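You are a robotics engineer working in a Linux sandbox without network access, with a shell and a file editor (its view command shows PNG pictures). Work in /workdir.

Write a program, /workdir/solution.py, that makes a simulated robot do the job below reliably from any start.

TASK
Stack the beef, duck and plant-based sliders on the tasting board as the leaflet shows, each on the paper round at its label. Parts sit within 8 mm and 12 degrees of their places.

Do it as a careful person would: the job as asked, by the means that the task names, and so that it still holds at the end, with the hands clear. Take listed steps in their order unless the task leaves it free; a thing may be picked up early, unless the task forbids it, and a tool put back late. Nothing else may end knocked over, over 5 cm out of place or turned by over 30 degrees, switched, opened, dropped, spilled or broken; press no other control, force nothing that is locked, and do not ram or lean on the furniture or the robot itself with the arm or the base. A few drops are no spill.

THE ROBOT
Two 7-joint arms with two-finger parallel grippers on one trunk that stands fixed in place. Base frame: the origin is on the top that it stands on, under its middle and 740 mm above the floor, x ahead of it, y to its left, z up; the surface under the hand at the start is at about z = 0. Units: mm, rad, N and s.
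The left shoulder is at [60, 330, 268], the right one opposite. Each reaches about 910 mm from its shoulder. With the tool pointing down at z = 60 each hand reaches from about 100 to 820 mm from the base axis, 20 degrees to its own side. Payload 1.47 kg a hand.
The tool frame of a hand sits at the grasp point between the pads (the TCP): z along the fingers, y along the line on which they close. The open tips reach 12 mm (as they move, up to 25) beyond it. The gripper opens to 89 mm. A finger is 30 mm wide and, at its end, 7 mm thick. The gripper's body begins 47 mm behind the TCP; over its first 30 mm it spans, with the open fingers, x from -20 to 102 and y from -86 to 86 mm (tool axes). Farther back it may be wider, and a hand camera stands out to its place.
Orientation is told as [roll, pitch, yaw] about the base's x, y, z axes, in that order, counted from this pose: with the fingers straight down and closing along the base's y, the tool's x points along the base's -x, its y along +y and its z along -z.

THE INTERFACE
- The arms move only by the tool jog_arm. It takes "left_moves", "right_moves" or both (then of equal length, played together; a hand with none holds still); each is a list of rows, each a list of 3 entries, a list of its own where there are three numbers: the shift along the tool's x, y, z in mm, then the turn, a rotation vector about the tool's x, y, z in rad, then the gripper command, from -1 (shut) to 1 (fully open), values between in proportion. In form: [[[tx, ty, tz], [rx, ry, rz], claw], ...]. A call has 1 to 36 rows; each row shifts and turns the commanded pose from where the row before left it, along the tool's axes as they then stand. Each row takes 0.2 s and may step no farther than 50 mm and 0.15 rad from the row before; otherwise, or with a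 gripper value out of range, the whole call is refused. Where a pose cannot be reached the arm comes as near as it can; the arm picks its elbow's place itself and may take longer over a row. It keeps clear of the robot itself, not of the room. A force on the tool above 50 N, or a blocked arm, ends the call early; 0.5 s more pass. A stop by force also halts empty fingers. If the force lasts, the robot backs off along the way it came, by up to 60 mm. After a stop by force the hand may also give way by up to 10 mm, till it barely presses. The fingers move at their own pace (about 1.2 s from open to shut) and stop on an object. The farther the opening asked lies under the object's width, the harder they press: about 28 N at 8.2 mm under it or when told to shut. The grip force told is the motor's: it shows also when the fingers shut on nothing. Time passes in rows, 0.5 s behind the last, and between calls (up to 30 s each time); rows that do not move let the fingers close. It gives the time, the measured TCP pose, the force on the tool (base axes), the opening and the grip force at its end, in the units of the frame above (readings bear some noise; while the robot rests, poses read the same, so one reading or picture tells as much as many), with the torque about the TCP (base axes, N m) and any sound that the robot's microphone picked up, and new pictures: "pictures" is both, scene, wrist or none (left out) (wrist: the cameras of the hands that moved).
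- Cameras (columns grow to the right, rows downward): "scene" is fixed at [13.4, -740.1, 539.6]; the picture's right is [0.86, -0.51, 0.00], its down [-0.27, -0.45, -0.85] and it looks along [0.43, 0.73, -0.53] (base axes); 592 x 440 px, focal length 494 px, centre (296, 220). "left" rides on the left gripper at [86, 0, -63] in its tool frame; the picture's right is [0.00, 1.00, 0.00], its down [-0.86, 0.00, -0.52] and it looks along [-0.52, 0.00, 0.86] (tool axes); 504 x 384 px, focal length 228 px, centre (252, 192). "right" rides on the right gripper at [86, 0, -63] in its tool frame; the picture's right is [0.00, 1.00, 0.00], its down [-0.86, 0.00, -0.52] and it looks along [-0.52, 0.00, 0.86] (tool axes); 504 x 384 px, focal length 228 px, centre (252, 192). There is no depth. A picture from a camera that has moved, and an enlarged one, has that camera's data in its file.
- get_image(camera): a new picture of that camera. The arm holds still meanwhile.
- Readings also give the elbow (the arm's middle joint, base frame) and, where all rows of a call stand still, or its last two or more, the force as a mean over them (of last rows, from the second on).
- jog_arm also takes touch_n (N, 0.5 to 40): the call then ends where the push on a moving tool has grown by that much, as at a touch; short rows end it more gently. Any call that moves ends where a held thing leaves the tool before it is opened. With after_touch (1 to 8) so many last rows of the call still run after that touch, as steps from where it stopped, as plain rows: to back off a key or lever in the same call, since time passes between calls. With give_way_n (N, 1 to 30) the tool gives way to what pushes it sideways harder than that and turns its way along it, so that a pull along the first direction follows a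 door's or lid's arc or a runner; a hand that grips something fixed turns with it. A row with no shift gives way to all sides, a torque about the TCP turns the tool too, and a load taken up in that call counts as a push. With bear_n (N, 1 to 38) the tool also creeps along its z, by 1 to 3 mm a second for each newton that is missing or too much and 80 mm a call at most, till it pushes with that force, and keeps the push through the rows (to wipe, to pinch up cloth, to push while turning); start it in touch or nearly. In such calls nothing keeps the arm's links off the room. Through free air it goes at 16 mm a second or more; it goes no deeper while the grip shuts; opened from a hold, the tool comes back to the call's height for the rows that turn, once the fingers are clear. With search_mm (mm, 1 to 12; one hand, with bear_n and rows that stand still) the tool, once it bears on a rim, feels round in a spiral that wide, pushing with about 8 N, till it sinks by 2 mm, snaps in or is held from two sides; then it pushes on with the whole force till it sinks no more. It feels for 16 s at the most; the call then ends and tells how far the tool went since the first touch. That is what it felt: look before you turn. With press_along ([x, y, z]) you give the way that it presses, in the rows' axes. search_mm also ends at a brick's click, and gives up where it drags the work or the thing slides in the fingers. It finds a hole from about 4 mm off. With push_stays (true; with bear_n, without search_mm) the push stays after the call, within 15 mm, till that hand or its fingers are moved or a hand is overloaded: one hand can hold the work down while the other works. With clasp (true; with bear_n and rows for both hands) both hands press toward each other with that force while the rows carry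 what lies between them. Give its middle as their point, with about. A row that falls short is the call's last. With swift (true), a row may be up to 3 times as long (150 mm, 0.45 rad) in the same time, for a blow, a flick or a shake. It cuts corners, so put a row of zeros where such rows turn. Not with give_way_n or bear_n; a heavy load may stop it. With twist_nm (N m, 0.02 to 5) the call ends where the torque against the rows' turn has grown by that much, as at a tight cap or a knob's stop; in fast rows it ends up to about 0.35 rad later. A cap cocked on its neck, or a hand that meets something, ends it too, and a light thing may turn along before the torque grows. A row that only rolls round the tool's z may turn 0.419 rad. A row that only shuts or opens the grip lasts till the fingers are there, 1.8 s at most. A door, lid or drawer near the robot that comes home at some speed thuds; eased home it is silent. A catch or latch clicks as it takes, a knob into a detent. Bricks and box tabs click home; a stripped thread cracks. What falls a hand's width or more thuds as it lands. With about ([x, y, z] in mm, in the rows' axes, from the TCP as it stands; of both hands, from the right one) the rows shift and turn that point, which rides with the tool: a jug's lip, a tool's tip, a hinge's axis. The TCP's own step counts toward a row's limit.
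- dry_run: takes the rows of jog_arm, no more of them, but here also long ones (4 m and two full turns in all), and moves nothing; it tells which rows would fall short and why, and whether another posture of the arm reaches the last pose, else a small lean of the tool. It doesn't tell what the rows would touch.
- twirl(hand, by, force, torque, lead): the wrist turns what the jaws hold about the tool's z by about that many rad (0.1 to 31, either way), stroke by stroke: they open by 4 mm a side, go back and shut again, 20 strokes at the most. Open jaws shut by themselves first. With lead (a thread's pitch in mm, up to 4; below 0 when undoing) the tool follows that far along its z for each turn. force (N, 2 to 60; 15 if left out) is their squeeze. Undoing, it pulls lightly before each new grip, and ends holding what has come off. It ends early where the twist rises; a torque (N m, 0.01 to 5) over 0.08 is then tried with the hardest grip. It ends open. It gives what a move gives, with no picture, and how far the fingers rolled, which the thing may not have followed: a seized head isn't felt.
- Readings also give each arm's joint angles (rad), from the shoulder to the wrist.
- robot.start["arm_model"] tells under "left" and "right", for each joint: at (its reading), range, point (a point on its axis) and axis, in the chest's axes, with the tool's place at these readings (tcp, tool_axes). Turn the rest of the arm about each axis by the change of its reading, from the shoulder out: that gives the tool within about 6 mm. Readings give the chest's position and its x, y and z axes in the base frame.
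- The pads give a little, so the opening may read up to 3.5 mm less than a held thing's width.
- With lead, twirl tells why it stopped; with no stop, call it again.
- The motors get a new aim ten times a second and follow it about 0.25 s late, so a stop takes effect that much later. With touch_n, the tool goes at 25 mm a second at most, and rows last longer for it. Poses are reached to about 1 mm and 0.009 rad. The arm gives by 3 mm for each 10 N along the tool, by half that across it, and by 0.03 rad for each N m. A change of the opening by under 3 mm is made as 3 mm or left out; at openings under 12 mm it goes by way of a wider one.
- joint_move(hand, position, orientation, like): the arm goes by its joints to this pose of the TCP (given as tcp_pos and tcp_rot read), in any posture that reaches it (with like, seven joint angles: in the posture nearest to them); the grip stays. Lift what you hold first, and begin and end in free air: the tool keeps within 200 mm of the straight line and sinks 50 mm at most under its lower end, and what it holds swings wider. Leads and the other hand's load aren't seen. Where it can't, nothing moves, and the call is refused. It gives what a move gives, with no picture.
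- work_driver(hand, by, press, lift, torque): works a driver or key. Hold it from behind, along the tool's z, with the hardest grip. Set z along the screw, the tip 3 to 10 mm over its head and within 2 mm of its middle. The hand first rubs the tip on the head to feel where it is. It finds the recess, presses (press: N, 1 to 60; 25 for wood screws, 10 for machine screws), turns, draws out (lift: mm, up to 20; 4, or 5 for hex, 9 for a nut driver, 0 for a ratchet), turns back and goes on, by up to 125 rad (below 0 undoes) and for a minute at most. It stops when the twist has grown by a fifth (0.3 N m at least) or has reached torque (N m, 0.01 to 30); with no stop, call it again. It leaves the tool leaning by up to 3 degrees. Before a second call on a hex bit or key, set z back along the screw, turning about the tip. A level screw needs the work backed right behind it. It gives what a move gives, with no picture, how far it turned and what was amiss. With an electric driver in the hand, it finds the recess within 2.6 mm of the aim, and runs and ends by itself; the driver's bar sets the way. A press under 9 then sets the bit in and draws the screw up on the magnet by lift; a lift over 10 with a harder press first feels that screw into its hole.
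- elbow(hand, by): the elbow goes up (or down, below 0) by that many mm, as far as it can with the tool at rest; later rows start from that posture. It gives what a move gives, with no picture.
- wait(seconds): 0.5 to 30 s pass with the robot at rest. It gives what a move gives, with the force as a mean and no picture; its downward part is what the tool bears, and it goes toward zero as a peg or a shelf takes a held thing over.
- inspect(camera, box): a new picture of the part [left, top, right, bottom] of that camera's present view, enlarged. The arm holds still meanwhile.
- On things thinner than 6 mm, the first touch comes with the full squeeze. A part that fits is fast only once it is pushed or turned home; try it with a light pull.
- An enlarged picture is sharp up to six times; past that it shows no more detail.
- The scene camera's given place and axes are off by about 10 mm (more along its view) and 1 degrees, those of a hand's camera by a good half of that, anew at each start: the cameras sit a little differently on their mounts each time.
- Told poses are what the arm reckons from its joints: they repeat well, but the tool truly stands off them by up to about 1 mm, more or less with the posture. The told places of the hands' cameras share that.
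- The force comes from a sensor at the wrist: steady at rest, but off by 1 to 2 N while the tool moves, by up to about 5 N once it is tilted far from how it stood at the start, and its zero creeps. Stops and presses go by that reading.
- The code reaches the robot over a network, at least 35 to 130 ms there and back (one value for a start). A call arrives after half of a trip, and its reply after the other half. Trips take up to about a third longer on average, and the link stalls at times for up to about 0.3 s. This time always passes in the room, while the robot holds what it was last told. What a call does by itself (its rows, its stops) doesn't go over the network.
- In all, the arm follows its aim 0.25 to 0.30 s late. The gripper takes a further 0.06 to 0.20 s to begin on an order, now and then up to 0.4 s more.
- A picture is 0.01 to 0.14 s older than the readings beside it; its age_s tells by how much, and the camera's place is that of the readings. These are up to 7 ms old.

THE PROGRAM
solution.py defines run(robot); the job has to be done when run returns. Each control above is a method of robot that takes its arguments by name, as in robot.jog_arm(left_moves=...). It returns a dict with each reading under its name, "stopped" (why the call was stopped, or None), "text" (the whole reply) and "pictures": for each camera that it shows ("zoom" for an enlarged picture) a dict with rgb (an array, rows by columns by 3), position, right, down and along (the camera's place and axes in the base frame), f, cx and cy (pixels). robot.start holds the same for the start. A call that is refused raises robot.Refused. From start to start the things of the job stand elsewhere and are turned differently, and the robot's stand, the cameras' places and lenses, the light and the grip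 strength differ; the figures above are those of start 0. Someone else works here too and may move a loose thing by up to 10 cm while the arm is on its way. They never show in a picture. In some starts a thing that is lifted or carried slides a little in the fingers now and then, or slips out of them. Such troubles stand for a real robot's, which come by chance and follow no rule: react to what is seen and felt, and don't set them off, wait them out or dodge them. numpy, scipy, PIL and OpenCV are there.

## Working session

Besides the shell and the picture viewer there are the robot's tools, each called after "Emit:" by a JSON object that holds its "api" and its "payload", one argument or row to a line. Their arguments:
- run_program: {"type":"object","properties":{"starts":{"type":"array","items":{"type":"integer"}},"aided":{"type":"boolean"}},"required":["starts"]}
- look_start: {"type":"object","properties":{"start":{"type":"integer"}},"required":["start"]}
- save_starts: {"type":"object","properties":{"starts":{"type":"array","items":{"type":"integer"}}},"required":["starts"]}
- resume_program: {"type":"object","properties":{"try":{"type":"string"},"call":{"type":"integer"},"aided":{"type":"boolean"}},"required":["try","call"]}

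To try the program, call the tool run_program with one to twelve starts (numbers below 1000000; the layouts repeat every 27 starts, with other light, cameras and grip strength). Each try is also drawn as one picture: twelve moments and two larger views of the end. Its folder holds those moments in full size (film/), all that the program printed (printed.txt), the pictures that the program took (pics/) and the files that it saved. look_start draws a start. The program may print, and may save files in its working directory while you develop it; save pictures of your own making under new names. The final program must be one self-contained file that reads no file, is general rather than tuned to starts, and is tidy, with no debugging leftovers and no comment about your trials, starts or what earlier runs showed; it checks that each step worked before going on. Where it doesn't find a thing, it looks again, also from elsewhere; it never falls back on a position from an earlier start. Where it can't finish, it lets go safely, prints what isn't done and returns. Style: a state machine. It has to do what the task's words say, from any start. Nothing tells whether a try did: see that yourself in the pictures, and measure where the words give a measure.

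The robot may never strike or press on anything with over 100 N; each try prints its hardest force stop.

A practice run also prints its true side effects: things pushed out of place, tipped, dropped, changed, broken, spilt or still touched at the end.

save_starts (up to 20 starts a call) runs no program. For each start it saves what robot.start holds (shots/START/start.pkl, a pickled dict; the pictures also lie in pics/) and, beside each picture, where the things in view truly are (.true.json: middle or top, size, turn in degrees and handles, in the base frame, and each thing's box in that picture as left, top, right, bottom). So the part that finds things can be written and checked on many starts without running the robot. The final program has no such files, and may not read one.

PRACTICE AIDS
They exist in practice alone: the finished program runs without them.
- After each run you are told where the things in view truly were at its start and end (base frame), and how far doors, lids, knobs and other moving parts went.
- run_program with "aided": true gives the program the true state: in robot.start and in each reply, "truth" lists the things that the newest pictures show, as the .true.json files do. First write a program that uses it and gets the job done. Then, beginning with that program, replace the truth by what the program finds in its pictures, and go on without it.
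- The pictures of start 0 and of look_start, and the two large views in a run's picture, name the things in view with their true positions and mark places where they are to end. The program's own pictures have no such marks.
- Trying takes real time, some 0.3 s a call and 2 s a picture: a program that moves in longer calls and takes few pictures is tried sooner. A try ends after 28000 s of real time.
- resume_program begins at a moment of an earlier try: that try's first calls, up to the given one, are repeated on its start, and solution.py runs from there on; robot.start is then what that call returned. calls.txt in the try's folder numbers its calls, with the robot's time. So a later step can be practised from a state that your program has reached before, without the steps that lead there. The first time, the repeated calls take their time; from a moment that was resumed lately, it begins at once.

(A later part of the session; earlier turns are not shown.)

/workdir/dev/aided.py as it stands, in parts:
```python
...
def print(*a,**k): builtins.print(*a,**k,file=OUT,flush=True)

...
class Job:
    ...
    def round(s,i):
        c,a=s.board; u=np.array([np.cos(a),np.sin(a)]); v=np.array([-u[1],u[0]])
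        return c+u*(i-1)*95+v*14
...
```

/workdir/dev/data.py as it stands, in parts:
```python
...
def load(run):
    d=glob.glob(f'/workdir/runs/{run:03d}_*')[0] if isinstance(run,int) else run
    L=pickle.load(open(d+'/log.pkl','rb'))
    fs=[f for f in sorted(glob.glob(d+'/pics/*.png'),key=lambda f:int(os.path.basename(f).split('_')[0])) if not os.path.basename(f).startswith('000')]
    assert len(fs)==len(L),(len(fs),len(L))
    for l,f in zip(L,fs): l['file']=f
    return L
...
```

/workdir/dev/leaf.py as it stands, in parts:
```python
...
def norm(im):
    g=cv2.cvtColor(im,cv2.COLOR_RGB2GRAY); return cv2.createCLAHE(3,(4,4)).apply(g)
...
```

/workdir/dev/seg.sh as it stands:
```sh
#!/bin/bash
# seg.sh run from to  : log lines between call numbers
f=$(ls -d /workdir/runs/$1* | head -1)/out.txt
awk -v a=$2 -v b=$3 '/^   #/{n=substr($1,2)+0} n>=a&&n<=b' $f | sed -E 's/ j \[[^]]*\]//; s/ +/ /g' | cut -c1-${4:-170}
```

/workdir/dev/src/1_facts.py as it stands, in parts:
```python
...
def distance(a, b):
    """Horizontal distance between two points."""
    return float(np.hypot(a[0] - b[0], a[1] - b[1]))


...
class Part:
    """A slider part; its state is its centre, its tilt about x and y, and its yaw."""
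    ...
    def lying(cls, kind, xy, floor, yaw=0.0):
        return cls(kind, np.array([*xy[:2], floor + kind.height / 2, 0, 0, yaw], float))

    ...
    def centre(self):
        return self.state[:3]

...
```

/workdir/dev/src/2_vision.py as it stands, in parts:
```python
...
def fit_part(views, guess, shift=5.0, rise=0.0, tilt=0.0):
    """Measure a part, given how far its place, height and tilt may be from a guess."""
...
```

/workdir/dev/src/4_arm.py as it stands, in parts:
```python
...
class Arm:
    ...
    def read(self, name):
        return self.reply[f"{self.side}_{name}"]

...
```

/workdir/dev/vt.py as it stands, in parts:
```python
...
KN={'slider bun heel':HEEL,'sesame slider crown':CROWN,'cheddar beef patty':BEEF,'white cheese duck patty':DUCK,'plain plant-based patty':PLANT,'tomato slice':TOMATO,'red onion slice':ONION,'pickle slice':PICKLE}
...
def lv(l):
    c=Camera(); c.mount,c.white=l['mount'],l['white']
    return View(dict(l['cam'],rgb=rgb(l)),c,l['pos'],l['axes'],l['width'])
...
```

```bash
cd /workdir/dev; ./seg.sh 021_start12 262 420 200 | grep -v 'wait' | head -150
```

```text
 #262 look 79
 fit tomato slice [265.6 27.6 9. ] tilt 0 yaw 0 score 0.77 moved [ 0.3 -0.9 0. ] err [0.6 0.6 0. ] ttilt 0
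 fit pickle slice [348.3 12.8 8.5] tilt 0 yaw 0 score 0.87 moved [-0.4 -1. 0. ] err [-0.7 0.8 -0.5] ttilt 0
 fit onion slice [250.4 -55.5 8.5] tilt 0 yaw 0 score 0.84 moved [-0.2 0.6 0. ] err [ 0.4 0.5 -0.5] ttilt 0
 #263 jog_a r3 [266.3 27.7 40.5] rot [-0.0, 0.0, -1.99] w 61.9 ff 0.0 F [-0.4 0.5 0.4] 
 #264 look 80
 fit tomato slice [265.9 27.7 9. ] tilt 0 yaw 0 score 0.77 moved [0.3 0.1 0. ] err [0.9 0.7 0. ] ttilt 0
== grasp t=388 ('plant', 1) tomato slice
 plan [62.0, 4.29, 0.0, 4.61, 0.0]
 #265 jog_a r9 [266.2 27.6 24.9] rot [0.01, -0.0, -1.99] w 61.9 ff 0.5 F [-0.1 -0.3 1. ] stopped in row 9 (right hand): the force on the tool changed by as muc
 #266 jog_a r2 [266.2 27.2 30.4] rot [-0.0, 0.0, -1.99] w 61.9 ff 0.1 F [0. 0. 0.1] 
 #267 jog_a r1 [266.3 27.3 30.9] rot [-0.0, 0.0, -1.99] w 44.3 ff 2.7 F [-0.4 0. 1.5] 
 GRIP grasp tomato_slice 7.3 43.7 3.2
 #271 jog_a r3 [265.3 27.6 50.1] rot [-0.0, 0.0, -1.99] w 43.7 ff 3.7 F [-0.2 0.1 -0.1] 
 #272 look 81
 fit tomato slice [264.7 26. 25.9] tilt 0 yaw -0 score 0.70 moved [-0.3 -1.8 -2.4] err [-0.3 -1. -2.1] ttilt 0
== carry t=398 ('plant', 1) tomato slice
 #273 jog_a r15 [216.6 201.3 74.7] rot [0.0, -0.01, -1.68] w 42.4 ff 0.0 F [0.1 0. 0.1] 
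 #274 look 82
 fit tomato slice [216.7 201.3 53.2] tilt 1 yaw 18 score 0.08 moved [0.6 0.1 0.3] err [-31.3 95.3 42.2] ttilt 15
 GRIP carry tomato_slice 7.3 42.4 0.1
 #278 jog_a r3 [216.6 201.1 114.5] rot [0.0, -0.01, -1.67] w 42.4 ff 0.0 F [-0.5 0. -0.1] 
 #279 jog_a r1 [216.7 201.2 114.5] rot [0.0, -0.01, -1.67] w 61.5 ff 0.1 F [-0.2 0. 0.2] 
== choose t=407 ('plant', 1) None
== search t=407 ('plant', 1) None
 #280 jog_a r9 [229. 158.1 200. ] rot [0.0, 0.0, -0.91] w 61.5 ff 0.0 F [-0.2 0.1 0.1] 
 #281 look 83
 #282 jog_a r19 [228.6 157.7 199.5] rot [-0.0, 0.0, -2.9] w 61.5 ff 0.1 F [-0.3 0.1 0.4] 
 #283 look 84
 stray tomato slice [247.3 108.4 12.8] tilt 11 score 0.48 err [-0.7 2.4 1.8] ttilt 15
 stray tomato slice [247.3 104.2 5. ] tilt 0 score 0.44 err [-0.7 -1.8 -6. ] ttilt 15
 #284 jog_a r6 [247.5 108.3 130.4] rot [0.0, -0.01, 2.91] w 61.5 ff 0.1 F [-0.2 0.3 0.3] 
 #285 look 85
 #286 jog_a r14 [247.5 107.9 130.6] rot [0.0, -0.0, -1.98] w 61.5 ff 0.1 F [-0.4 0.2 0.2] 
 #287 look 86
 #288 jog_a r14 [247.7 107.8 130.4] rot [0.0, 0.0, -0.57] w 61.5 ff 0.0 F [-0.3 0. 0. ] 
 #289 look 87
 measured [246.3 105.6 5. ] tilt 0 score 0.54 err [-1.7 -0.4 -6. ] ttilt 15
== choose t=424 ('plant', 1) tomato slice
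== approach t=424 ('plant', 1) tomato slice
 #292 jog_a r13 [246. 106.2 71.1] rot [-0.0, -0.0, -1.78] w 61.5 ff 0.1 F [-0.4 0. 0.5] 
 #293 look 88
 fit tomato slice [245.6 98.5 5. ] tilt 0 yaw 0 score 0.61 moved [-0.7 -7.2 0. ] err [-2.4 -7.5 -6. ] ttilt 15
 #294 jog_a r3 [245.8 98.9 36.9] rot [-0.0, -0.0, -1.78] w 61.5 ff 0.0 F [-0.1 0.2 0.4] 
 #295 look 89
 fit tomato slice [245.9 94.2 5. ] tilt 0 yaw 0 score 0.66 moved [ 0.3 -4.3 0. ] err [ -2.1 -11.8 -6. ] ttilt 15
 #296 jog_a r4 [245.3 98.8 100.6] rot [0.0, 0.0, -1.78] w 61.5 ff 0.0 F [-0.1 0.1 0.3] 
 #297 look 90
 fit tomato slice [246.3 102.2 5. ] tilt 0 yaw 0 score 0.50 moved [0.3 8. 0. ] err [-1.7 -3.8 -6. ] ttilt 15
 fit tomato slice [246.2 102.2 5. ] tilt 0 yaw 0 score 0.50 moved [1.8 6.3 0. ] err [-1.8 -3.8 -6. ] ttilt 15
 #298 look 91
 fit tomato slice [246.2 102.2 5. ] tilt 0 yaw 0 score 0.50 moved [-0.1 -0.1 0. ] err [-1.8 -3.8 -6. ] ttilt 15
 fit tomato slice [246.2 102.2 5. ] tilt 0 yaw 0 score 0.50 moved [1.6 6.2 0. ] err [-1.8 -3.8 -6. ] ttilt 15
== choose t=432 ('plant', 1) tomato slice
== approach t=432 ('plant', 1) tomato slice
 #301 jog_a r4 [247.3 104.3 72.5] rot [-0.0, 0.14, -1.78] w 61.5 ff 0.0 F [-0.3 -0.4 0.5] 
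 #302 look 92
 fit tomato slice [245.8 100.9 5. ] tilt 0 yaw 0 score 0.54 moved [-0.3 -1.2 0. ] err [-2.2 -5.1 -6. ] ttilt 15
 fit tomato slice [246. 100.9 5. ] tilt 0 yaw 0 score 0.54 moved [0.1 5.8 0. ] err [-2. -5.1 -6. ] ttilt 15
 #303 jog_a r3 [246.4 103.3 38.7] rot [0.0, 0.14, -1.78] w 61.5 ff 0.1 F [-0.4 -0.1 0.4] 
 #304 look 93
 fit tomato slice [245.2 96.8 5. ] tilt 0 yaw 0 score 0.59 moved [-0.7 -4.1 0. ] err [-2.8 -9.2 -6. ] ttilt 15
 #305 jog_a r2 [245.4 99.8 38.6] rot [0.0, 0.14, -1.78] w 61.5 ff 0.0 F [-0.3 -0.3 0.5] 
 #306 look 94
 fit tomato slice [246.3 97.2 5. ] tilt 0 yaw 0 score 0.58 moved [1.1 0.4 0. ] err [-1.7 -8.8 -6. ] ttilt 15
== grasp t=437 ('plant', 1) tomato slice
 plan [62.0, 4.5, -0.14, 4.61, -0.14]
 #307 jog_a r9 [246.1 99.3 33.7] rot [0.0, 0.14, -1.78] w 61.5 ff 0.1 F [-0.5 0. 1.2] stopped in row 5 (right hand): the force on the tool changed by as muc
 #308 jog_a r2 [245.6 99.9 68.5] rot [-0.0, 0.14, -1.78] w 61.5 ff 0.0 F [ 0.1 -0.3 0.2] 
== choose t=440 ('plant', 1) tomato slice
== approach t=440 ('plant', 1) tomato slice
 #311 jog_a r15 [246.9 97.4 71.3] rot [0.0, 0.0, 3.04] w 61.5 ff 0.0 F [-0.2 -0.1 0.5] 
 #312 look 95
 fit tomato slice [242.6 105.2 5. ] tilt 0 yaw 0 score 0.72 moved [-3.7 8. 0. ] err [-5.4 -1.8 -6. ] ttilt 15
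 #313 jog_a r2 [246.5 97.2 99.8] rot [0.0, 0.0, 3.04] w 61.5 ff 0.1 F [-0.4 0. 0.2] 
 #314 look 96
 fit tomato slice [244.5 106.7 5. ] tilt 0 yaw 0 score 0.74 moved [1.9 1.5 0. ] err [-3.5 -0.3 -6. ] ttilt 15
 #315 look 97
 fit tomato slice [244.6 106.9 5. ] tilt 0 yaw 0 score 0.75 moved [0.1 0.2 0. ] err [-3.4 -0.1 -6. ] ttilt 15
== choose t=446 ('plant', 1) tomato slice
== approach t=446 ('plant', 1) tomato slice
 #318 jog_a r16 [244. 110. 73.3] rot [0.0, 0.14, -1.57] w 61.5 ff 0.0 F [-0.3 0. 1.1] 
 #319 look 98
 fit tomato slice [247.2 100.9 5. ] tilt 0 yaw 0 score 0.59 moved [ 2.6 -6. 0. ] err [-0.8 -6.1 -6. ] ttilt 15
 #320 jog_a r3 [247.5 103.3 38. ] rot [-0.0, 0.14, -1.57] w 61.5 ff 0.1 F [ 0.2 -0.6 0.6] 
 #321 look 99
 fit tomato slice [248.4 95.9 5. ] tilt 0 yaw 0 score 0.63 moved [ 1.2 -5. 0. ] err [ 0.4 -11.1 -6. ] ttilt 15
 #322 jog_a r4 [247.3 103.6 100.4] rot [0.0, 0.14, -1.57] w 61.5 ff 0.1 F [-0.5 0.4 0.6] 
 #323 look 100
 fit tomato slice [247.5 102.8 5. ] tilt 0 yaw 0 score 0.39 moved [-0.9 7. 0. ] err [-0.5 -4.2 -6. ] ttilt 15
 fit tomato slice [247.5 102.8 5. ] tilt 0 yaw 0 score 0.39 moved [-0.3 8.2 0. ] err [-0.5 -4.2 -6. ] ttilt 15
== choose t=455 ('plant', 1) None
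== search t=455 ('plant', 1) None
 #324 jog_a r8 [248.7 95.8 199.9] rot [-0.0, -0.0, -0.99] w 61.5 ff 0.1 F [-0.2 -0.1 0.3] 
 #325 look 101
 #326 jog_a r19 [248.5 96.2 199.4] rot [0.0, 0.0, -2.98] w 61.5 ff 0.1 F [-0.1 0.2 0.5] 
 #327 look 102
 stray tomato slice [247.1 106.5 5. ] tilt 0 score 0.52 err [-0.9 -0.5 -6. ] ttilt 15
 stray tomato slice [247. 106.5 5. ] tilt 0 score 0.52 err [-1. -0.5 -6. ] ttilt 15
 #328 jog_a r6 [247. 106.8 130.4] rot [0.0, 0.0, 2.9] w 61.5 ff 0.0 F [-0.3 0.3 0.3] 
 #329 look 103
 #330 jog_a r14 [246.9 106.6 130.1] rot [-0.0, 0.0, -1.98] w 61.5 ff 0.2 F [-0.5 0. 0.4] 
 #331 look 104
 #332 jog_a r14 [246.9 106.8 130.2] rot [0.0, 0.0, -0.57] w 61.5 ff 0.0 F [-0.4 0.1 0.2] 
 #333 look 105
 measured [247.3 106.6 11.1] tilt 15 score 0.61 err [-0.7 -0.4 0.1] ttilt 15
== choose t=471 ('plant', 1) tomato slice
== approach t=471 ('plant', 1) tomato slice
 #335 jog_a r3 [246.4 106.9 189.9] rot [0.0, 0.0, -0.57] w 61.5 ff 0.0 F [0.1 0.1 0.2] 
 #336 joint r [246.3 107.7 189.7] rot [0.0, 0.0, -0.57] w 61.5 ff 0.0 F [-0.4 -0.1 0.3] 
 #338 jog_a r8 [248. 104.2 79.4] rot [0.0, -0.21, -1.26] w 61.5 ff 0.1 F [ 0. -0.1 0.1] 
 #339 look 106
 fit tomato slice [247.9 107.3 11.1] tilt 15 yaw 0 score 0.73 moved [ 0.6 0.8 -0. ] err [-0.1 0.3 0.1] ttilt 15
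 #340 jog_a r3 [248.2 106.4 52.6] rot [0.0, -0.21, -1.26] w 61.5 ff 0.0 F [-0.1 0.1 -0.1] 
 #341 look 107
 fit tomato slice [247.3 107.1 11.1] tilt 15 yaw 0 score 0.74 moved [-0.7 -0.3 0. ] err [-0.7 0.1 0.1] ttilt 15
== grasp t=479 ('plant', 1) tomato slice
 plan [62.0, 5.03, 0.21, 4.61, -0.07]
 #342 jog_a r11 [247.6 105.3 31.8] rot [0.0, -0.21, -1.26] w 61.5 ff 0.0 F [0.1 0.5 0.6] stopped in row 11 (right hand): the force on the tool changed by as mu
 #343 jog_a r2 [248.1 105.2 37.4] rot [-0.01, -0.21, -1.25] w 61.5 ff 0.0 F [0.2 0.2 0.1] 
 #344 jog_a r1 [248.1 105.4 37.8] rot [-0.01, -0.21, -1.25] w 42.8 ff 0.2 F [0.1 0.2 0.6] 
 GRIP grasp tomato_slice 7.3 42.8 0.1
 #348 jog_a r1 [248. 105.2 37.4] rot [-0.01, -0.21, -1.25] w 46.8 ff 0.1 F [ 0. 0.1 -0.1] 
 #349 jog_a r1 [248.4 105.4 37.9] rot [-0.0, -0.21, -1.25] w 40.7 ff 0.2 F [0.8 0.1 1.1] 
 GRIP grasp tomato_slice 9.3 40.7 0.1
 #353 jog_a r1 [247.9 105.2 37. ] rot [-0.0, -0.21, -1.25] w 44.7 ff 0.0 F [-0.3 0.1 0.6] 
 #354 jog_a r1 [247.4 105.9 38.1] rot [0.0, -0.21, -1.25] w 37.2 ff 0.9 F [0.4 0.5 2.3] 
 GRIP grasp tomato_slice 11.3 36.8 0.4
 #358 jog_a r1 [247.6 105.2 37. ] rot [-0.0, -0.21, -1.25] w 42.8 ff 0.1 F [-0.4 0. 1.2] 
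 #359 jog_a r1 [247.8 105.6 38.4] rot [-0.01, -0.21, -1.25] w 34.9 ff 0.9 F [ 0.2 -0.1 3. ] 
 GRIP grasp tomato_slice 13.3 38.0 0.0
 #364 jog_a r1 [247.7 105.4 37. ] rot [-0.0, -0.22, -1.25] w 61.9 ff 0.1 F [ 0. 0.4 -0.2] 
 #365 jog_a r3 [247.8 105.1 83.1] rot [0.0, -0.21, -1.25] w 61.9 ff 0.0 F [0.1 0.2 0. ] 
== choose t=507 ('plant', 1) None
 #366 jog_a r21 [ 307.7 -643.7 258.7] rot [-0.01, 0.0, -2.6] w 61.9 ff 0.1 F [0. 0.2 0.6] 
```

```bash
cd /workdir/dev; ls /workdir/runs/021_start11 /workdir/runs/021_start11/film; cat /workdir/runs/021_start11/printed.txt | cut -c1-300; grep -n '^==' /workdir/runs/021_start11/out.txt | tail -8
```

```text
/workdir/runs/021_start11:
calls.txt
film
film.png
log.pkl
out.txt
pics
printed.txt
solution.py

/workdir/runs/021_start11/film:
00_0s.png
01_36s.png
02_82s.png
03_123s.png
04_178s.png
05_253s.png
06_349s.png
07_485s.png
08_664s.png
09_775s.png
10_919s.png
11_1021s.png
Not finished: a bun crown was not found.
The duck slider lacks: bun crown.
t=1021 calls=716 cpu=68 grasp(plant0 #49) 
 DROP plant0 16/24 carry(plant0 #71) [[199.3  60.9  18.9] tilt 31 score 0.74 err [ 0.3 -0.1 -0.1] ttilt 31] search(plant0 #81) 
 DROP duck1 3/25 carry(duck1 #217) [[ 390.8 -282.5   10.5] tilt 0 score 0.79 err [-0.2  0.5 -0.5] ttilt 0] search(duck1 #227) 
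 DROP plant1 8/16 carry(plant1 #287) [[ 257.3 -136.8    5. ] tilt 0 score 0.72 err [ 0.3 -0.8  0. ] ttilt 0] search(plant1 #297) approach(plant3 #457) 
 DROP plant4 23/26 carry(plant4 #510) [[368.7  81.7  -2. ] tilt 35 score 0.11 err [  28.7 -249.3  -20. ] ttilt 0] search(plant4 #586) 
 DROP beef4 20/24 [[193.2 -67.4  41.9] tilt 16 score 0.48 err [ -5.8 -13.4 -37.1] ttilt 0] search(duck4 #714)
929:== choose t=877 None None
930:== approach t=877 ('beef', 4) bun crown
942:== grasp t=890 ('beef', 4) bun crown
954:== carry t=902 ('beef', 4) bun crown
962:== set_down t=908 ('beef', 4) bun crown
969:== check t=914 ('beef', 4) bun crown
972:== choose t=914 None None
973:== search t=914 ('duck', 4) None
```

```bash
cd /workdir/dev; ./seg.sh 021_start11 36 75 200 | grep -v 'wait'; echo; ./seg.sh 021_start13 625 660 200 | grep -v wait
```

```text
 #36 look 13
 #37 jog_a l12 [265. 14.9 114.8] rot [0.0, -0.0, 1.25] w 88.7 ff 0.0 F [-0.3 -0.1 0.2] 
 #38 look 14
 #39 jog_a l13 [265.8 12.9 170.6] rot [-0.0, -0.0, 0.05] w 88.7 ff 0.0 F [-0.1 0.2 -0.1] 
 #40 look 15
 parts [('duck p', [404.0, -326.0], 0.88), ('chedda', [309.0, -400.0], 0.81), ('bun he', [227.0, 287.0], 0.79), ('onion ', [320.0, -316.0], 0.79), ('chedda', [247.0, -220.0], 0.79), ('pickle', [225.0,
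== choose t=66 None None
== approach t=66 ('plant', 0) bun heel
 #43 jog_a l1 [265.8 13. 170.4] rot [-0.0, -0.0, 0.05] w 67.9 ff 0.0 F [-0.1 0.2 -0.1] 
 #44 jog_a l25 [225.7 289.4 75. ] rot [0.0, -0.14, 2.72] w 67.9 ff 0.0 F [-0.4 -0.2 -0.1] 
 #45 look 16
 fit bun heel [227. 289.6 12. ] tilt 0 yaw 0 score 0.78 moved [-0.4 2.2 0. ] err [-0. 0.6 0. ] ttilt 0
 fit bun heel [262.4 366.5 12. ] tilt 0 yaw 0 score 0.78 moved [-0.2 1.3 0. ] err [-0.6 0.5 0. ] ttilt 0
 #46 jog_a l3 [223.7 290.7 47.4] rot [0.0, -0.14, 2.72] w 67.9 ff 0.0 F [-0.6 -0.2 0.1] 
 #47 look 17
 fit bun heel [227. 289.6 12. ] tilt 0 yaw 0 score 0.79 moved [0. 0.1 0. ] err [0. 0.6 0. ] ttilt 0
== grasp t=83 ('plant', 0) bun heel
 plan [68.0, 2.72, 0.14, 2.2, 0.14]
 #48 jog_a l12 [224.4 290.9 45.2] rot [0.0, -0.14, 2.72] w 67.9 ff 0.0 F [-0.3 -0.2 -0.1] 
 #49 jog_a l2 [224.4 290.2 78. ] rot [-0.01, -0.14, 2.72] w 67.9 ff 0.0 F [-0.2 -0.3 -0.1] 
== choose t=87 ('plant', 0) bun heel
== approach t=87 ('plant', 0) bun heel
 #52 jog_a l10 [225.3 289.2 75.4] rot [0.0, -0.21, -2.62] w 67.9 ff 0.1 F [-0.6 -0.1 0. ] 
 #53 look 18
 fit bun heel [227.1 289.4 12. ] tilt 0 yaw 0 score 0.79 moved [ 0.1 -0.2 0. ] err [0.1 0.4 0. ] ttilt 0
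 fit bun heel [262.2 366.6 12. ] tilt 0 yaw 0 score 0.78 moved [-0.3 0.1 0. ] err [-0.8 0.6 0. ] ttilt 0
 fit bun crown [303.8 253.6 18. ] tilt 0 yaw 0 score 0.77 moved [-0.4 0.1 0. ] err [-0.2 -0.4 0. ] ttilt 0
 #54 jog_a l3 [225.1 287.7 48.6] rot [0.0, -0.21, -2.62] w 67.9 ff 0.1 F [-0.3 -0.3 0.3] 
 #55 look 19
 fit bun heel [226.8 289. 12. ] tilt 0 yaw 0 score 0.79 moved [-0.3 -0.4 0. ] err [-0.2 -0. 0. ] ttilt 0
== grasp t=93 ('plant', 0) bun heel
 plan [68.0, 3.67, 0.21, 2.51, 0.21]
 #56 jog_a l12 [226.1 288.2 25.7] rot [0.0, -0.21, -2.62] w 67.9 ff 0.0 F [-0.3 -0.3 1.1] stopped in row 12 (left hand): the force on the tool changed by as muc
 #57 jog_a l2 [224.7 287.8 30.9] rot [0.0, -0.21, -2.62] w 67.9 ff 0.1 F [-0.4 -0.2 0.1] 
 #58 jog_a l1 [225.1 287.6 32.2] rot [0.0, -0.21, -2.62] w 49.9 ff 3.7 F [-0.8 -0.2 1.5] 
 GRIP grasp bun_heel 7.3 49.9 3.6
 #62 jog_a l3 [224.8 287.6 51.6] rot [0.0, -0.21, -2.62] w 49.6 ff 3.2 F [-0.4 -0.4 0.1] 
 #63 look 20
 fit bun heel [224. 287.9 29.6] tilt 0 yaw -0 score 0.76 moved [-2.5 -1. -1.4] err [-3. -1.1 -1.4] ttilt 0
== carry t=104 ('plant', 0) bun heel
 #64 jog_a l25 [199. -53.4 60.2] rot [0.0, -0.21, 2.52] w 48.7 ff 0.0 F [-0.2 -0.1 0. ] 
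 #65 jog_a l1 [196.9 -53.3 59.1] rot [0.0, -0.21, 2.51] w 48.7 ff 0.1 F [-0.5 -0.1 0.1] 
 #66 look 21
 fit bun heel [199.1 -54. 40. ] tilt 0 yaw 24 score 0.04 moved [0.3 0.3 1.5] err [ 0.1 -115. 21. ] ttilt 31
 GRIP carry bun_heel 7.3 48.7 0.0
 #70 jog_a l3 [197. -52.5 99.8] rot [0.0, -0.21, 2.51] w 48.7 ff 0.1 F [-0.2 -0.2 -0.1] 
 #71 jog_a l1 [197. -52.6 99.7] rot [0.0, -0.21, 2.51] w 67.9 ff 0.1 F [-0.5 -0.3 -0.1] 
== choose t=117 ('plant', 0) None
== search t=117 ('plant', 0) None
 #72 jog_a l6 [196.2 -53.5 200.4] rot [-0.0, 0.0, 2.92] w 67.9 ff 0.0 F [-0.3 -0.2 0. ] 
 #73 look 22
 #74 jog_a l19 [196.6 -53.6 200.2] rot [0.0, -0.0, 0.91] w 67.9 ff 0.1 F [-0.5 -0.4 0.2] 
 #75 look 23
 stray bun heel [199.3 61.7 16.6] tilt 31 score 0.68 err [ 0.3 0.7 -2.4] ttilt 31
 stray bun heel [199.3 61.6 16.8] tilt 31 score 0.68 err [ 0.3 0.6 -2.2] ttilt 31
 stray bun heel [199.3 61.6 16.8] tilt 31 score 0.68 err [ 0.3 0.6 -2.2] ttilt 31

 #625 jog_a r1 [ 252. -342.2 36.7] rot [-0.0, -0.07, 2.31] w 31.5 ff 1.3 F [-0.3 1.2 4.6] 
 GRIP grasp pickle_slice 8.8 30.9 0.8
 #629 jog_a r1 [ 251.8 -341.5 37.7] rot [-0.0, -0.07, 2.31] w 34.9 ff 0.0 F [ 0.4 -0.2 -0.2] 
 #630 jog_a r1 [ 252. -341.5 38. ] rot [-0.0, -0.07, 2.31] w 28.8 ff 0.1 F [0.4 0.4 1.2] 
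 GRIP grasp pickle_slice 10.8 28.8 0.1
 #634 jog_a r1 [ 252.1 -341.6 37.4] rot [-0.0, -0.07, 2.31] w 32.8 ff 0.3 F [ 0.3 -0.2 1.1] 
 #635 jog_a r1 [ 252.3 -341.6 37.9] rot [-0.0, -0.07, 2.31] w 27.3 ff 0.0 F [ 0.4 -0.1 1.7] 
 GRIP grasp pickle_slice 12.8 26.9 0.3
 #639 jog_a r1 [ 252.2 -341.7 37.5] rot [-0.0, -0.07, 2.31] w 52.1 ff 0.1 F [ 0.4 -0.1 -0.5] 
 #640 jog_a r2 [ 251.2 -341.4 71. ] rot [0.0, -0.07, 2.3] w 52.1 ff 0.1 F [ 0.3 0. -0.3] 
 #641 jog_a r1 [ 252.9 -342.3 73. ] rot [0.0, -0.07, 2.31] w 52.1 ff 0.0 F [ 0.3 0. -0.2] 
== choose t=875 ('plant', 3) None
== search t=875 ('plant', 3) None
 #642 jog_a r5 [ 258.6 -342.9 199.8] rot [-0.0, 0.0, 2.08] w 52.1 ff 0.0 F [ 0.1 -0.1 -0.3] 
 #643 look 188
 #644 jog_a r19 [ 260.4 -343.1 200.4] rot [0.0, 0.0, -2.22] w 52.1 ff 0.0 F [ 0.3 0. -0.3] 
 #645 look 189
 stray pickle slice [ 254.7 -341.4 8.5] tilt 0 score 0.48 err [-0.3 -0.4 -0.5] ttilt 0
 #646 jog_a r6 [ 258.8 -341.7 129.5] rot [-0.0, -0.01, -1.79] w 52.1 ff 0.1 F [0.4 0.1 0. ] 
 #647 look 190
 #648 jog_a r14 [ 260. -341.6 129.1] rot [-0.0, 0.0, 3.08] w 52.1 ff 0.0 F [ 0.2 -0.1 -0.1] 
 #649 look 191
 #650 jog_a r14 [ 259.8 -341.5 130.4] rot [0.0, 0.0, 1.69] w 52.1 ff 0.0 F [ 0.1 0.2 -0.2] 
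 #651 look 192
 measured [ 254.9 -340.7 8.5] tilt 0 score 0.69 err [-0.1 0.3 -0.5] ttilt 0
== choose t=890 ('plant', 3) pickle slice
== approach t=890 ('plant', 3) pickle slice
 #654 jog_a r15 [ 253.8 -341.3 77.6] rot [0.0, -0.07, 3.14] w 52.1 ff 0.0 F [0.1 0. 0. ] 
 #655 look 193
 fit pickle slice [ 255.2 -340.8 8.5] tilt 0 yaw 0 score 0.81 moved [ 0.3 -0.1 0. ] err [ 0.2 0.2 -0.5] ttilt 0
 #656 jog_a r3 [ 253.6 -340.6 43. ] rot [0.0, -0.07, 3.14] w 52.1 ff 0.1 F [-0.1 -0.2 -0.2] 
 #657 look 194
 fit pickle slice [ 255.4 -340.4 8.5] tilt 0 yaw 0 score 0.69 moved [0.2 0.4 0. ] err [ 0.4 0.6 -0.5] ttilt 0
== grasp t=897 ('plant', 3) pickle slice
 plan [52.0, 3.14, 0.07, 3.77, 0.07]
 #658 jog_a r9 [ 253.9 -340.2 27.1] rot [0.0, -0.07, 3.14] w 52.1 ff 0.6 F [-0.1 0.2 0.4] stopped in row 9 (right hand): the force on the tool changed by as muc
 #659 jog_a r1 [ 254.1 -340.1 31.6] rot [-0.01, -0.07, -3.14] w 52.1 ff 0.0 F [ 0.3 -0.1 -0.2] 
 #660 jog_a r1 [ 254.4 -340.1 32. ] rot [-0.01, -0.07, -3.14] w 34.4 ff 3.3 F [ 0.6 -0.2 1. ] 
```

```bash
cd /workdir/dev; grep -n -A6 '^ *48\b\|^48' /workdir/runs/021_start11/calls.txt | cut -c1-250 | head -5; ./seg.sh 021_start13 596 624 200 | grep -v wait; ./seg.sh 021_start11 505 590 160 | grep -v 'wait\|look' | head -60
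```

```text
48:48 86.4 s jog_arm
49-49 87.4 s jog_arm
50-50 88.5 s wait
51-51 89.2 s dry_run
52-52 91.8 s jog_arm
 #596 look 179
 fit onion slice [307.1 53.8 59.5] tilt 0 yaw -12 score 0.85 moved [0.7 0. 0. ] err [ 0.1 -0.2 0.5] ttilt 0
== review t=818 None None
 #597 jog_a r6 [306.4 53.8 139.5] rot [-0.0, 0.0, -2.94] w 56.5 ff 0.0 F [ 0.5 -0.3 -0.3] 
 #598 look 180
 #599 jog_a r16 [307.1 53.8 139.4] rot [0.0, 0.0, -1.34] w 56.5 ff 0.0 F [ 0.2 -0.1 -0.4] 
 #600 look 181
 board [ 0.5 -0.3] yaw -0.2 score 0.41
 fit onion slice [306.8 53.6 59.1] tilt 2 yaw -12 score 0.84 moved [ 0.5 -0.2 -0.4] err [-0.2 -0.4 0.1] ttilt 0
 #601 jog_a r5 [325.8 146.6 137.6] rot [0.0, -0.0, -1.28] w 56.5 ff 0.0 F [ 0.4 -0.4 -0.2] 
 #602 look 182
 #603 jog_a r16 [325.9 146.5 137.5] rot [-0.0, -0.0, -2.88] w 56.5 ff 0.0 F [ 0.3 -0.1 -0.6] 
 #604 look 183
 board [0.1 0.4] yaw -0.0 score 0.38
 fit pickle slice [325.5 145.1 57.9] tilt 1 yaw -12 score 0.77 moved [-0.8 -1.5 -0.6] err [ 0.5 -0.9 -0.1] ttilt 180
 #605 jog_a r7 [286.3 -39.3 131.6] rot [0.0, -0.0, -3.03] w 56.5 ff 0.0 F [ 0.3 -0.1 -0.3] 
 #606 look 184
 #607 jog_a r16 [286.6 -39.1 131.3] rot [0.01, 0.0, -1.44] w 56.5 ff 0.1 F [ 0.4 0.1 -0.3] 
 #608 look 185
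 board [-0.6 0.7] yaw 0.4 score 0.47
 fit plant-based patty [285.6 -37. 49.7] tilt 3 yaw -12 score 0.75 moved [-0.8 2.1 0.7] err [0.6 1. 0.7] ttilt 0
== choose t=835 None None
== approach t=835 ('plant', 3) pickle slice
 #610 jog_a r3 [286.7 -39. 190.4] rot [-0.0, -0.01, -1.43] w 56.5 ff 0.2 F [ 0.3 0. -0.4] 
 #611 joint r [286.8 -39. 190.7] rot [-0.0, -0.0, -1.43] w 56.1 ff 0.2 F [ 0.5 0.3 -0.1] 
 #613 jog_a r1 [286.7 -39. 190.5] rot [-0.0, -0.0, -1.43] w 52.1 ff 0.1 F [ 0.5 0. -0.3] 
 #614 jog_a r24 [ 251.6 -341.7 78.3] rot [0.0, -0.07, 2.3] w 52.5 ff 0.1 F [ 0.4 0.1 -0.4] 
 #615 look 186
 fit pickle slice [ 252.4 -343.1 8.5] tilt 0 yaw 0 score 0.70 moved [-0.4 -1.3 0. ] err [-0.6 -1.1 -0.5] ttilt 0
 #616 jog_a r3 [ 252.3 -341.8 42.8] rot [0.0, -0.07, 2.3] w 52.1 ff 0.1 F [0.6 0.1 0. ] 
 #617 look 187
 fit pickle slice [ 252.4 -342.9 8.5] tilt 0 yaw 0 score 0.50 moved [0.1 0.2 0. ] err [-0.6 -0.9 -0.5] ttilt 0
 fit pickle slice [ 252.4 -342.9 8.5] tilt 0 yaw 0 score 0.50 moved [1.7 1.3 0. ] err [-0.6 -0.9 -0.5] ttilt 0
== grasp t=848 ('plant', 3) pickle slice
 plan [52.0, 2.3, 0.07, 3.46, 0.07]
 #618 jog_a r9 [ 251.2 -342.4 31.6] rot [0.0, -0.07, 2.3] w 52.1 ff 0.2 F [ 0.7 -0.1 -0.2] 
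 #619 jog_a r1 [ 251.1 -342.4 35.3] rot [0.0, -0.07, 2.3] w 52.5 ff 0.1 F [ 0.4 -0.1 -0.7] 
 #620 jog_a r1 [ 252.6 -341.9 36.8] rot [0.0, -0.07, 2.3] w 33.2 ff 0.3 F [ 0.7 -0.8 2.8] 
 GRIP grasp pickle_slice 6.8 33.2 0.1
 #624 jog_a r1 [ 251.5 -342.2 36.4] rot [-0.0, -0.07, 2.3] w 37.2 ff 0.3 F [ 0.6 -0.1 1.4] 
 fit bun crown [200. -54. 93.3] tilt 0 yaw -1 score 0.02 moved [ 0.9 -0. -2.9] err [ 146. -165. 79.3] ttilt 177
 GRIP carry bun_crown 3.6 52.1 0.1
 #509 jog_a l3 [198.1 -51.9 148.1] rot [0.0, -0.07, 1.99] w 52.1 ff 0.0 F [-0.2 -0.1 0. ] 
 #510 jog_a l1 [198.1 -52.3 148.6] rot [0.0, -0.07, 1.99] w 67.9 ff 0.1 F [-0.3 -0.1 0. ] 
== choose t=704 ('plant', 4) None
== search t=704 ('plant', 4) None
 #511 jog_a l10 [198.3 -52.3 199.9] rot [-0.0, 0.01, 2.92] w 67.9 ff 0.0 F [-0.2 -0.1 0. ] 
 #513 jog_a l19 [198.4 -51.9 199.2] rot [0.0, 0.0, 0.92] w 67.9 ff 0.2 F [ 0. -0.2 0.4] 
 stray bun crown [371. 87. -7.1] tilt 28 score 0.50 err [ 31. -244. -25.1] ttilt 0
 #515 jog_a l8 [371.8 86.2 129.9] rot [0.01, 0.0, 1.07] w 67.9 ff 0.1 F [-0.1 -0.1 0. ] 
 #517 jog_a l14 [370.4 86.4 130.6] rot [0.0, 0.0, 2.47] w 67.9 ff 0.0 F [-0.2 -0.1 0.2] 
 #519 jog_a l14 [370.9 87.2 129.2] rot [0.0, 0.0, -2.4] w 67.9 ff 0.1 F [0. 0. 0.1] 
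 measured [368.7 81.7 -2. ] tilt 35 score 0.11 err [ 28.7 -249.3 -20. ] ttilt 0
 #521 jog_a l8 [250.8 101.8 199.5] rot [0.0, 0.0, -3.02] w 67.9 ff 0.1 F [ 0.1 -0.3 0. ] 
 #523 jog_a l19 [251.4 101. 199.3] rot [0.0, -0.0, 1.27] w 67.9 ff 0.1 F [-0.2 -0.1 0.2] 
 #525 jog_a l7 [304.1 255.2 200.2] rot [0.0, 0.0, 1.84] w 67.9 ff 0.1 F [0.2 0. 0.1] 
 #527 jog_a l19 [304.3 254.8 199.8] rot [0.0, -0.0, -2.44] w 67.9 ff 0.0 F [-0.1 -0.4 0.1] 
 #530 jog_a l21 [301.9 -80.5 249.5] rot [-0.0, -0.0, 1.58] w 67.9 ff 0.0 F [ 0.2 -0.3 -0.2] 
 #531 jog_a l1 [299.6 -79.5 249.7] rot [0.0, 0.0, 1.57] w 67.9 ff 0.0 F [ 0. -0.1 -0.2] 
 #533 jog_a l7 [299.8 110.1 250.7] rot [0.0, 0.0, 1.57] w 67.9 ff 0.2 F [-0.2 -0.2 0.1] 
 #535 jog_a l7 [298.8 299.9 250.9] rot [-0.0, -0.0, 1.57] w 67.9 ff 0.0 F [ 0. -0.3 0.1] 
 #537 jog_a l7 [300.4 480.2 250.5] rot [0.0, -0.0, 1.57] w 67.9 ff 0.0 F [ 0.1 -0.2 0. ] 
 #539 jog_a l11 [307.9 643.6 259.9] rot [0.0, -0.0, 2.61] w 67.9 ff 0.0 F [-0.2 -0.2 0.2] 
 #541 jog_a r11 [ 299.9 -479.8 250.6] rot [0.0, -0.0, -1.57] w 49.9 ff 0.1 F [-0.5 -0.5 -1. ] 
 #543 jog_a r7 [ 300.2 -299.7 250.3] rot [-0.0, 0.0, -1.57] w 49.9 ff 0.1 F [-0.4 -0.6 -0.9] 
 #545 jog_a r7 [ 299.8 -110. 250.1] rot [-0.0, 0.0, -1.57] w 49.9 ff 0.0 F [-0.6 -0.5 -0.8] 
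 #547 jog_a r7 [298.8 80.2 250.7] rot [0.0, 0.0, -1.57] w 49.9 ff 0.0 F [-0.5 -0.6 -0.5] 
 #550 jog_a r5 [391.1 79.4 250. ] rot [0.0, 0.0, -1.57] w 49.9 ff 0.1 F [-0.8 -0.3 -0.9] 
 #552 jog_a r7 [ 389.8 -109.6 250.2] rot [0.0, 0.0, -1.57] w 49.9 ff 0.0 F [-0.6 -0.1 -0.7] 
 #554 jog_a r7 [ 389.6 -300.3 249.8] rot [-0.0, 0.0, -1.57] w 49.9 ff 0.1 F [-1. -0.3 -0.6] 
 #556 jog_a r7 [ 389.2 -480. 250.9] rot [0.0, -0.0, -1.58] w 49.9 ff 0.1 F [-1.2 -0.2 -0.3] 
 #558 jog_a r11 [ 308.6 -643.7 260.7] rot [0.0, 0.0, -2.6] w 49.9 ff 0.0 F [-0.4 -0.5 -0.6] 
 #560 jog_a l11 [390.1 478.8 250.7] rot [-0.0, 0.0, 1.57] w 67.9 ff 0.1 F [-0.2 -0.1 0. ] 
 #562 jog_a l7 [389.8 300.2 250.3] rot [-0.0, 0.0, 1.57] w 67.9 ff 0.0 F [ 0. -0.2 0.1] 
 #564 jog_a l7 [389.4 110.4 251. ] rot [-0.0, 0.0, 1.57] w 67.9 ff 0.0 F [0. 0. 0.1] 
 #566 jog_a l7 [389.6 -79.9 250. ] rot [-0.0, 0.0, 1.57] w 67.9 ff 0.0 F [-0.2 -0.3 0.2] 
 #569 jog_a l7 [199.5 -79.8 250.8] rot [0.0, 0.0, 1.57] w 67.9 ff 0.1 F [-0.1 -0.3 0.3] 
 #571 jog_a l7 [200.1 109.7 250.3] rot [0.0, 0.0, 1.58] w 67.9 ff 0.1 F [ 0. -0.1 0.1] 
 #573 jog_a l7 [255.5 288.9 251.5] rot [-0.0, -0.0, 1.56] w 67.9 ff 0.0 F [-0.1 -0.3 0.2] 
 #575 jog_a l7 [199.5 479.8 250.4] rot [0.0, -0.0, 1.57] w 67.9 ff 0.0 F [ 0.2 -0.3 0.3] 
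 #577 jog_a l11 [308.7 643.1 261.2] rot [-0.01, -0.0, 2.6] w 67.9 ff 0.1 F [-0.2 -0.6 0.1] 
 #579 jog_a r11 [ 199.8 -479.9 249.1] rot [0.0, -0.0, -1.58] w 49.9 ff 0.2 F [-0.7 -0.2 -0.5] 
 #581 jog_a r8 [ 255.4 -287.7 250.5] rot [-0.0, -0.0, -1.57] w 49.9 ff 0.1 F [-0.7 -0.2 -0.7] 
 #583 jog_a r7 [ 199.4 -110. 250.7] rot [-0.0, -0.0, -1.57] w 49.9 ff 0.1 F [-0.8 0. -0.5] 
 #585 jog_a r7 [199.2 80.1 251.5] rot [0.0, 0.01, -1.57] w 49.9 ff 0.0 F [-0.4 -0.7 -0.1] 
== choose t=814 ('plant', 4) None
== approach t=814 ('plant', 4) bun crown
 #587 jog_a r21 [ 309.9 -644.2 259.2] rot [0.0, 0.0, -2.6] w 49.9 ff 0.0 F [-1.1 -0.3 -0.8] 
 #589 jog_a l2 [308.6 643.2 261. ] rot [0.0, -0.0, 2.6] w 67.9 ff 0.2 F [ 0.1 -0.3 0. ] 
 #590 joint l [308.7 643.3 261. ] rot [0.01, -0.0, 2.61] w 67.9 ff 0.0 F [-0.2 -0.2 0.3] 
```

View /workdir/runs/021_start11/film/11_1021s.png

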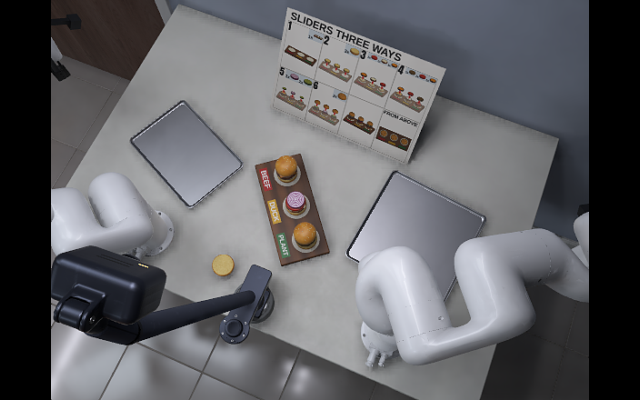

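```bash
cd /workdir/dev; cat data.py; cat > t6.py <<'E'
from vt import *
import re
for run in sorted(glob.glob('/workdir/runs/021_*'))+sorted(glob.glob('/workdir/runs/02[04]_*')):
    L=load(run); txt=open(run+'/out.txt').read().split('\n')
    for i,line in enumerate(txt):
        if 'measured' not in line: continue
        looks=[int(l.split()[-1]) for l in txt[:i] if ' look ' in l][-3:]
        kind=[l for l in txt[:i] if 'stray' in l][-1].split('stray ')[1].split(' [')[0]
        k=[x for x in KN.values() if x.name==kind][0]
        V=[lv(L[j]) for j in looks]; l=L[looks[-1]]
        ts=[t for t in l['truth'] if KN.get(t['name']) is k]
        t=min(ts,key=lambda t:np.linalg.norm(np.array(t['centre'])-l['pos']))
        if distance(t['centre'],l['pos'])>30: continue
        out=[]
        for dz in (0,-5):
            g=Part(k,np.r_[np.array(t['centre'])+[1,-1,dz],0,0,0.])
            f=fit_part(V,g,4,rise=4,tilt=.3); f=fit_part(V,f,2,rise=2,tilt=.1)
            fl=max((fit_part(V,Part.lying(k,f.centre,z,f.yaw),3) for z in (0,4,16,round(t['foot_top_z'][0]))),key=lambda p:p.score)
            out.append('free %.2f t%2.0f dz%4.1f flat %.2f dz%4.1f'%(f.score,np.degrees(f.tilt),f.centre[2]-t['centre'][2],fl.score,fl.centre[2]-t['centre'][2]))
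        print(run[-7:],k.name[:8].ljust(8),'T%3d'%t['tilt'],' | '.join(out))
E
python3 t6.py
```

```text
import pickle,glob,cv2,numpy as np,os
def load(run):
    d=glob.glob(f'/workdir/runs/{run:03d}_*')[0] if isinstance(run,int) else run
    L=pickle.load(open(d+'/log.pkl','rb'))
    fs=[f for f in sorted(glob.glob(d+'/pics/*.png'),key=lambda f:int(os.path.basename(f).split('_')[0])) if not os.path.basename(f).startswith('000')]
    assert len(fs)==len(L),(len(fs),len(L))
    for l,f in zip(L,fs): l['file']=f
    return L
def rgb(l): return cv2.imread(l['file'])[:,:,::-1].copy()
def sheet(ims,out,cols=4,scale=1.0):
    ims=[cv2.resize(i,None,fx=scale,fy=scale,interpolation=cv2.INTER_AREA) for i in ims]
    while len(ims)%cols: ims.append(ims[0]*0)
    cv2.imwrite(out,np.vstack([np.hstack(ims[i:i+cols]) for i in range(0,len(ims),cols)])[:,:,::-1])
start10 bun heel T  0 free 0.78 t 1 dz-0.3 flat 0.78 dz 0.0 | free 0.78 t 1 dz-0.3 flat 0.78 dz 0.0
start10 bun heel T  0 free 0.79 t 2 dz 0.1 flat 0.79 dz 0.0 | free 0.79 t 2 dz 0.1 flat 0.79 dz 0.0
start10 cheddar  T 25 free 0.81 t25 dz-0.1 flat 0.72 dz-6.5 | free 0.81 t25 dz-0.1 flat 0.72 dz-6.5
start10 tomato s T 11 free 0.73 t14 dz-0.3 flat 0.69 dz-4.0 | free 0.73 t14 dz-0.3 flat 0.69 dz-4.0
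start10 tomato s T  0 free 0.72 t 8 dz 0.3 flat 0.71 dz 0.0 | free 0.72 t 8 dz 0.3 flat 0.71 dz 0.0
start10 plant-ba T 90 free 0.41 t23 dz 1.0 flat 0.40 dz-5.0 | free 0.56 t84 dz-1.0 flat 0.40 dz-5.0
start10 onion sl T  0 free 0.73 t 2 dz 0.1 flat 0.72 dz-0.5 | free 0.73 t 2 dz 0.1 flat 0.72 dz-0.5
start10 bun crow T  0 free 0.74 t12 dz-1.6 flat 0.74 dz 0.0 | free 0.74 t12 dz-1.6 flat 0.74 dz 0.0
start11 bun heel T 31 free 0.74 t31 dz-0.1 flat 0.48 dz-11.0 | free 0.74 t31 dz-0.1 flat 0.48 dz-11.0
start11 duck pat T  0 free 0.80 t 1 dz-1.6 flat 0.79 dz-0.5 | free 0.80 t 1 dz-1.6 flat 0.79 dz-0.5
start11 tomato s T  0 free 0.74 t 6 dz-1.3 flat 0.72 dz 0.0 | free 0.74 t 6 dz-1.2 flat 0.72 dz 0.0
start12 cheddar  T  4 free 0.81 t 4 dz 1.0 flat 0.78 dz 3.5 | free 0.81 t 4 dz 1.0 flat 0.78 dz 3.5
start12 duck pat T  0 free 0.83 t 1 dz-0.9 flat 0.83 dz-0.5 | free 0.83 t 1 dz-0.9 flat 0.83 dz-0.5
start12 tomato s T 15 free 0.60 t10 dz-0.8 flat 0.60 dz-2.0 | free 0.60 t10 dz-0.8 flat 0.60 dz-2.0
start12 tomato s T 15 free 0.61 t15 dz 0.1 flat 0.61 dz-2.0 | free 0.61 t15 dz 0.1 flat 0.61 dz-2.0
start13 bun heel T  0 free 0.81 t 1 dz 0.4 flat 0.81 dz 0.0 | free 0.81 t 1 dz 0.4 flat 0.81 dz 0.0
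start13 cheddar  T  0 free 0.83 t 1 dz-0.3 flat 0.83 dz-0.5 | free 0.83 t 0 dz-0.4 flat 0.83 dz-0.5
start13 duck pat T  0 free 0.87 t 1 dz-1.7 flat 0.87 dz-0.5 | free 0.87 t 1 dz-1.7 flat 0.87 dz-0.5
start13 tomato s T 14 free 0.73 t16 dz-1.9 flat 0.68 dz-6.0 | free 0.73 t16 dz-1.9 flat 0.68 dz-6.0
start13 plant-ba T  0 free 0.79 t 2 dz 0.4 flat 0.79 dz 0.0 | free 0.79 t 2 dz 0.4 flat 0.79 dz 0.0
start13 pickle s T180 free 0.64 t 3 dz-2.2 flat 0.63 dz-0.5 | free 0.64 t 3 dz-2.1 flat 0.63 dz-0.5
start13 onion sl T  0 free 0.81 t 2 dz-1.7 flat 0.81 dz-0.5 | free 0.81 t 1 dz-1.7 flat 0.81 dz-0.5
start13 pickle s T  0 free 0.69 t 4 dz-1.5 flat 0.69 dz-0.5 | free 0.69 t 4 dz-1.5 flat 0.69 dz-0.5
start13 bun crow T  0 free 0.77 t15 dz-1.7 flat 0.76 dz 0.0 | free 0.77 t16 dz-1.4 flat 0.76 dz 0.0
_start1 onion sl T  0 free 0.62 t 4 dz 0.5 flat 0.62 dz-0.5 | free 0.62 t 4 dz 0.5 flat 0.62 dz-0.5
_start1 bun crow T  0 free 0.73 t20 dz-2.2 flat 0.70 dz 0.0 | free 0.73 t21 dz-2.1 flat 0.70 dz 0.0
_start3 pickle s T  0 free 0.62 t 4 dz-2.1 flat 0.61 dz-0.5 | free 0.62 t 4 dz-2.2 flat 0.61 dz-0.5
_start3 pickle s T  0 free 0.61 t 4 dz-1.8 flat 0.60 dz-0.5 | free 0.61 t 4 dz-1.8 flat 0.60 dz-0.5
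_start7 pickle s T  0 free 0.57 t 3 dz-1.8 flat 0.56 dz-0.5 | free 0.57 t 3 dz-1.8 flat 0.56 dz-0.5
```

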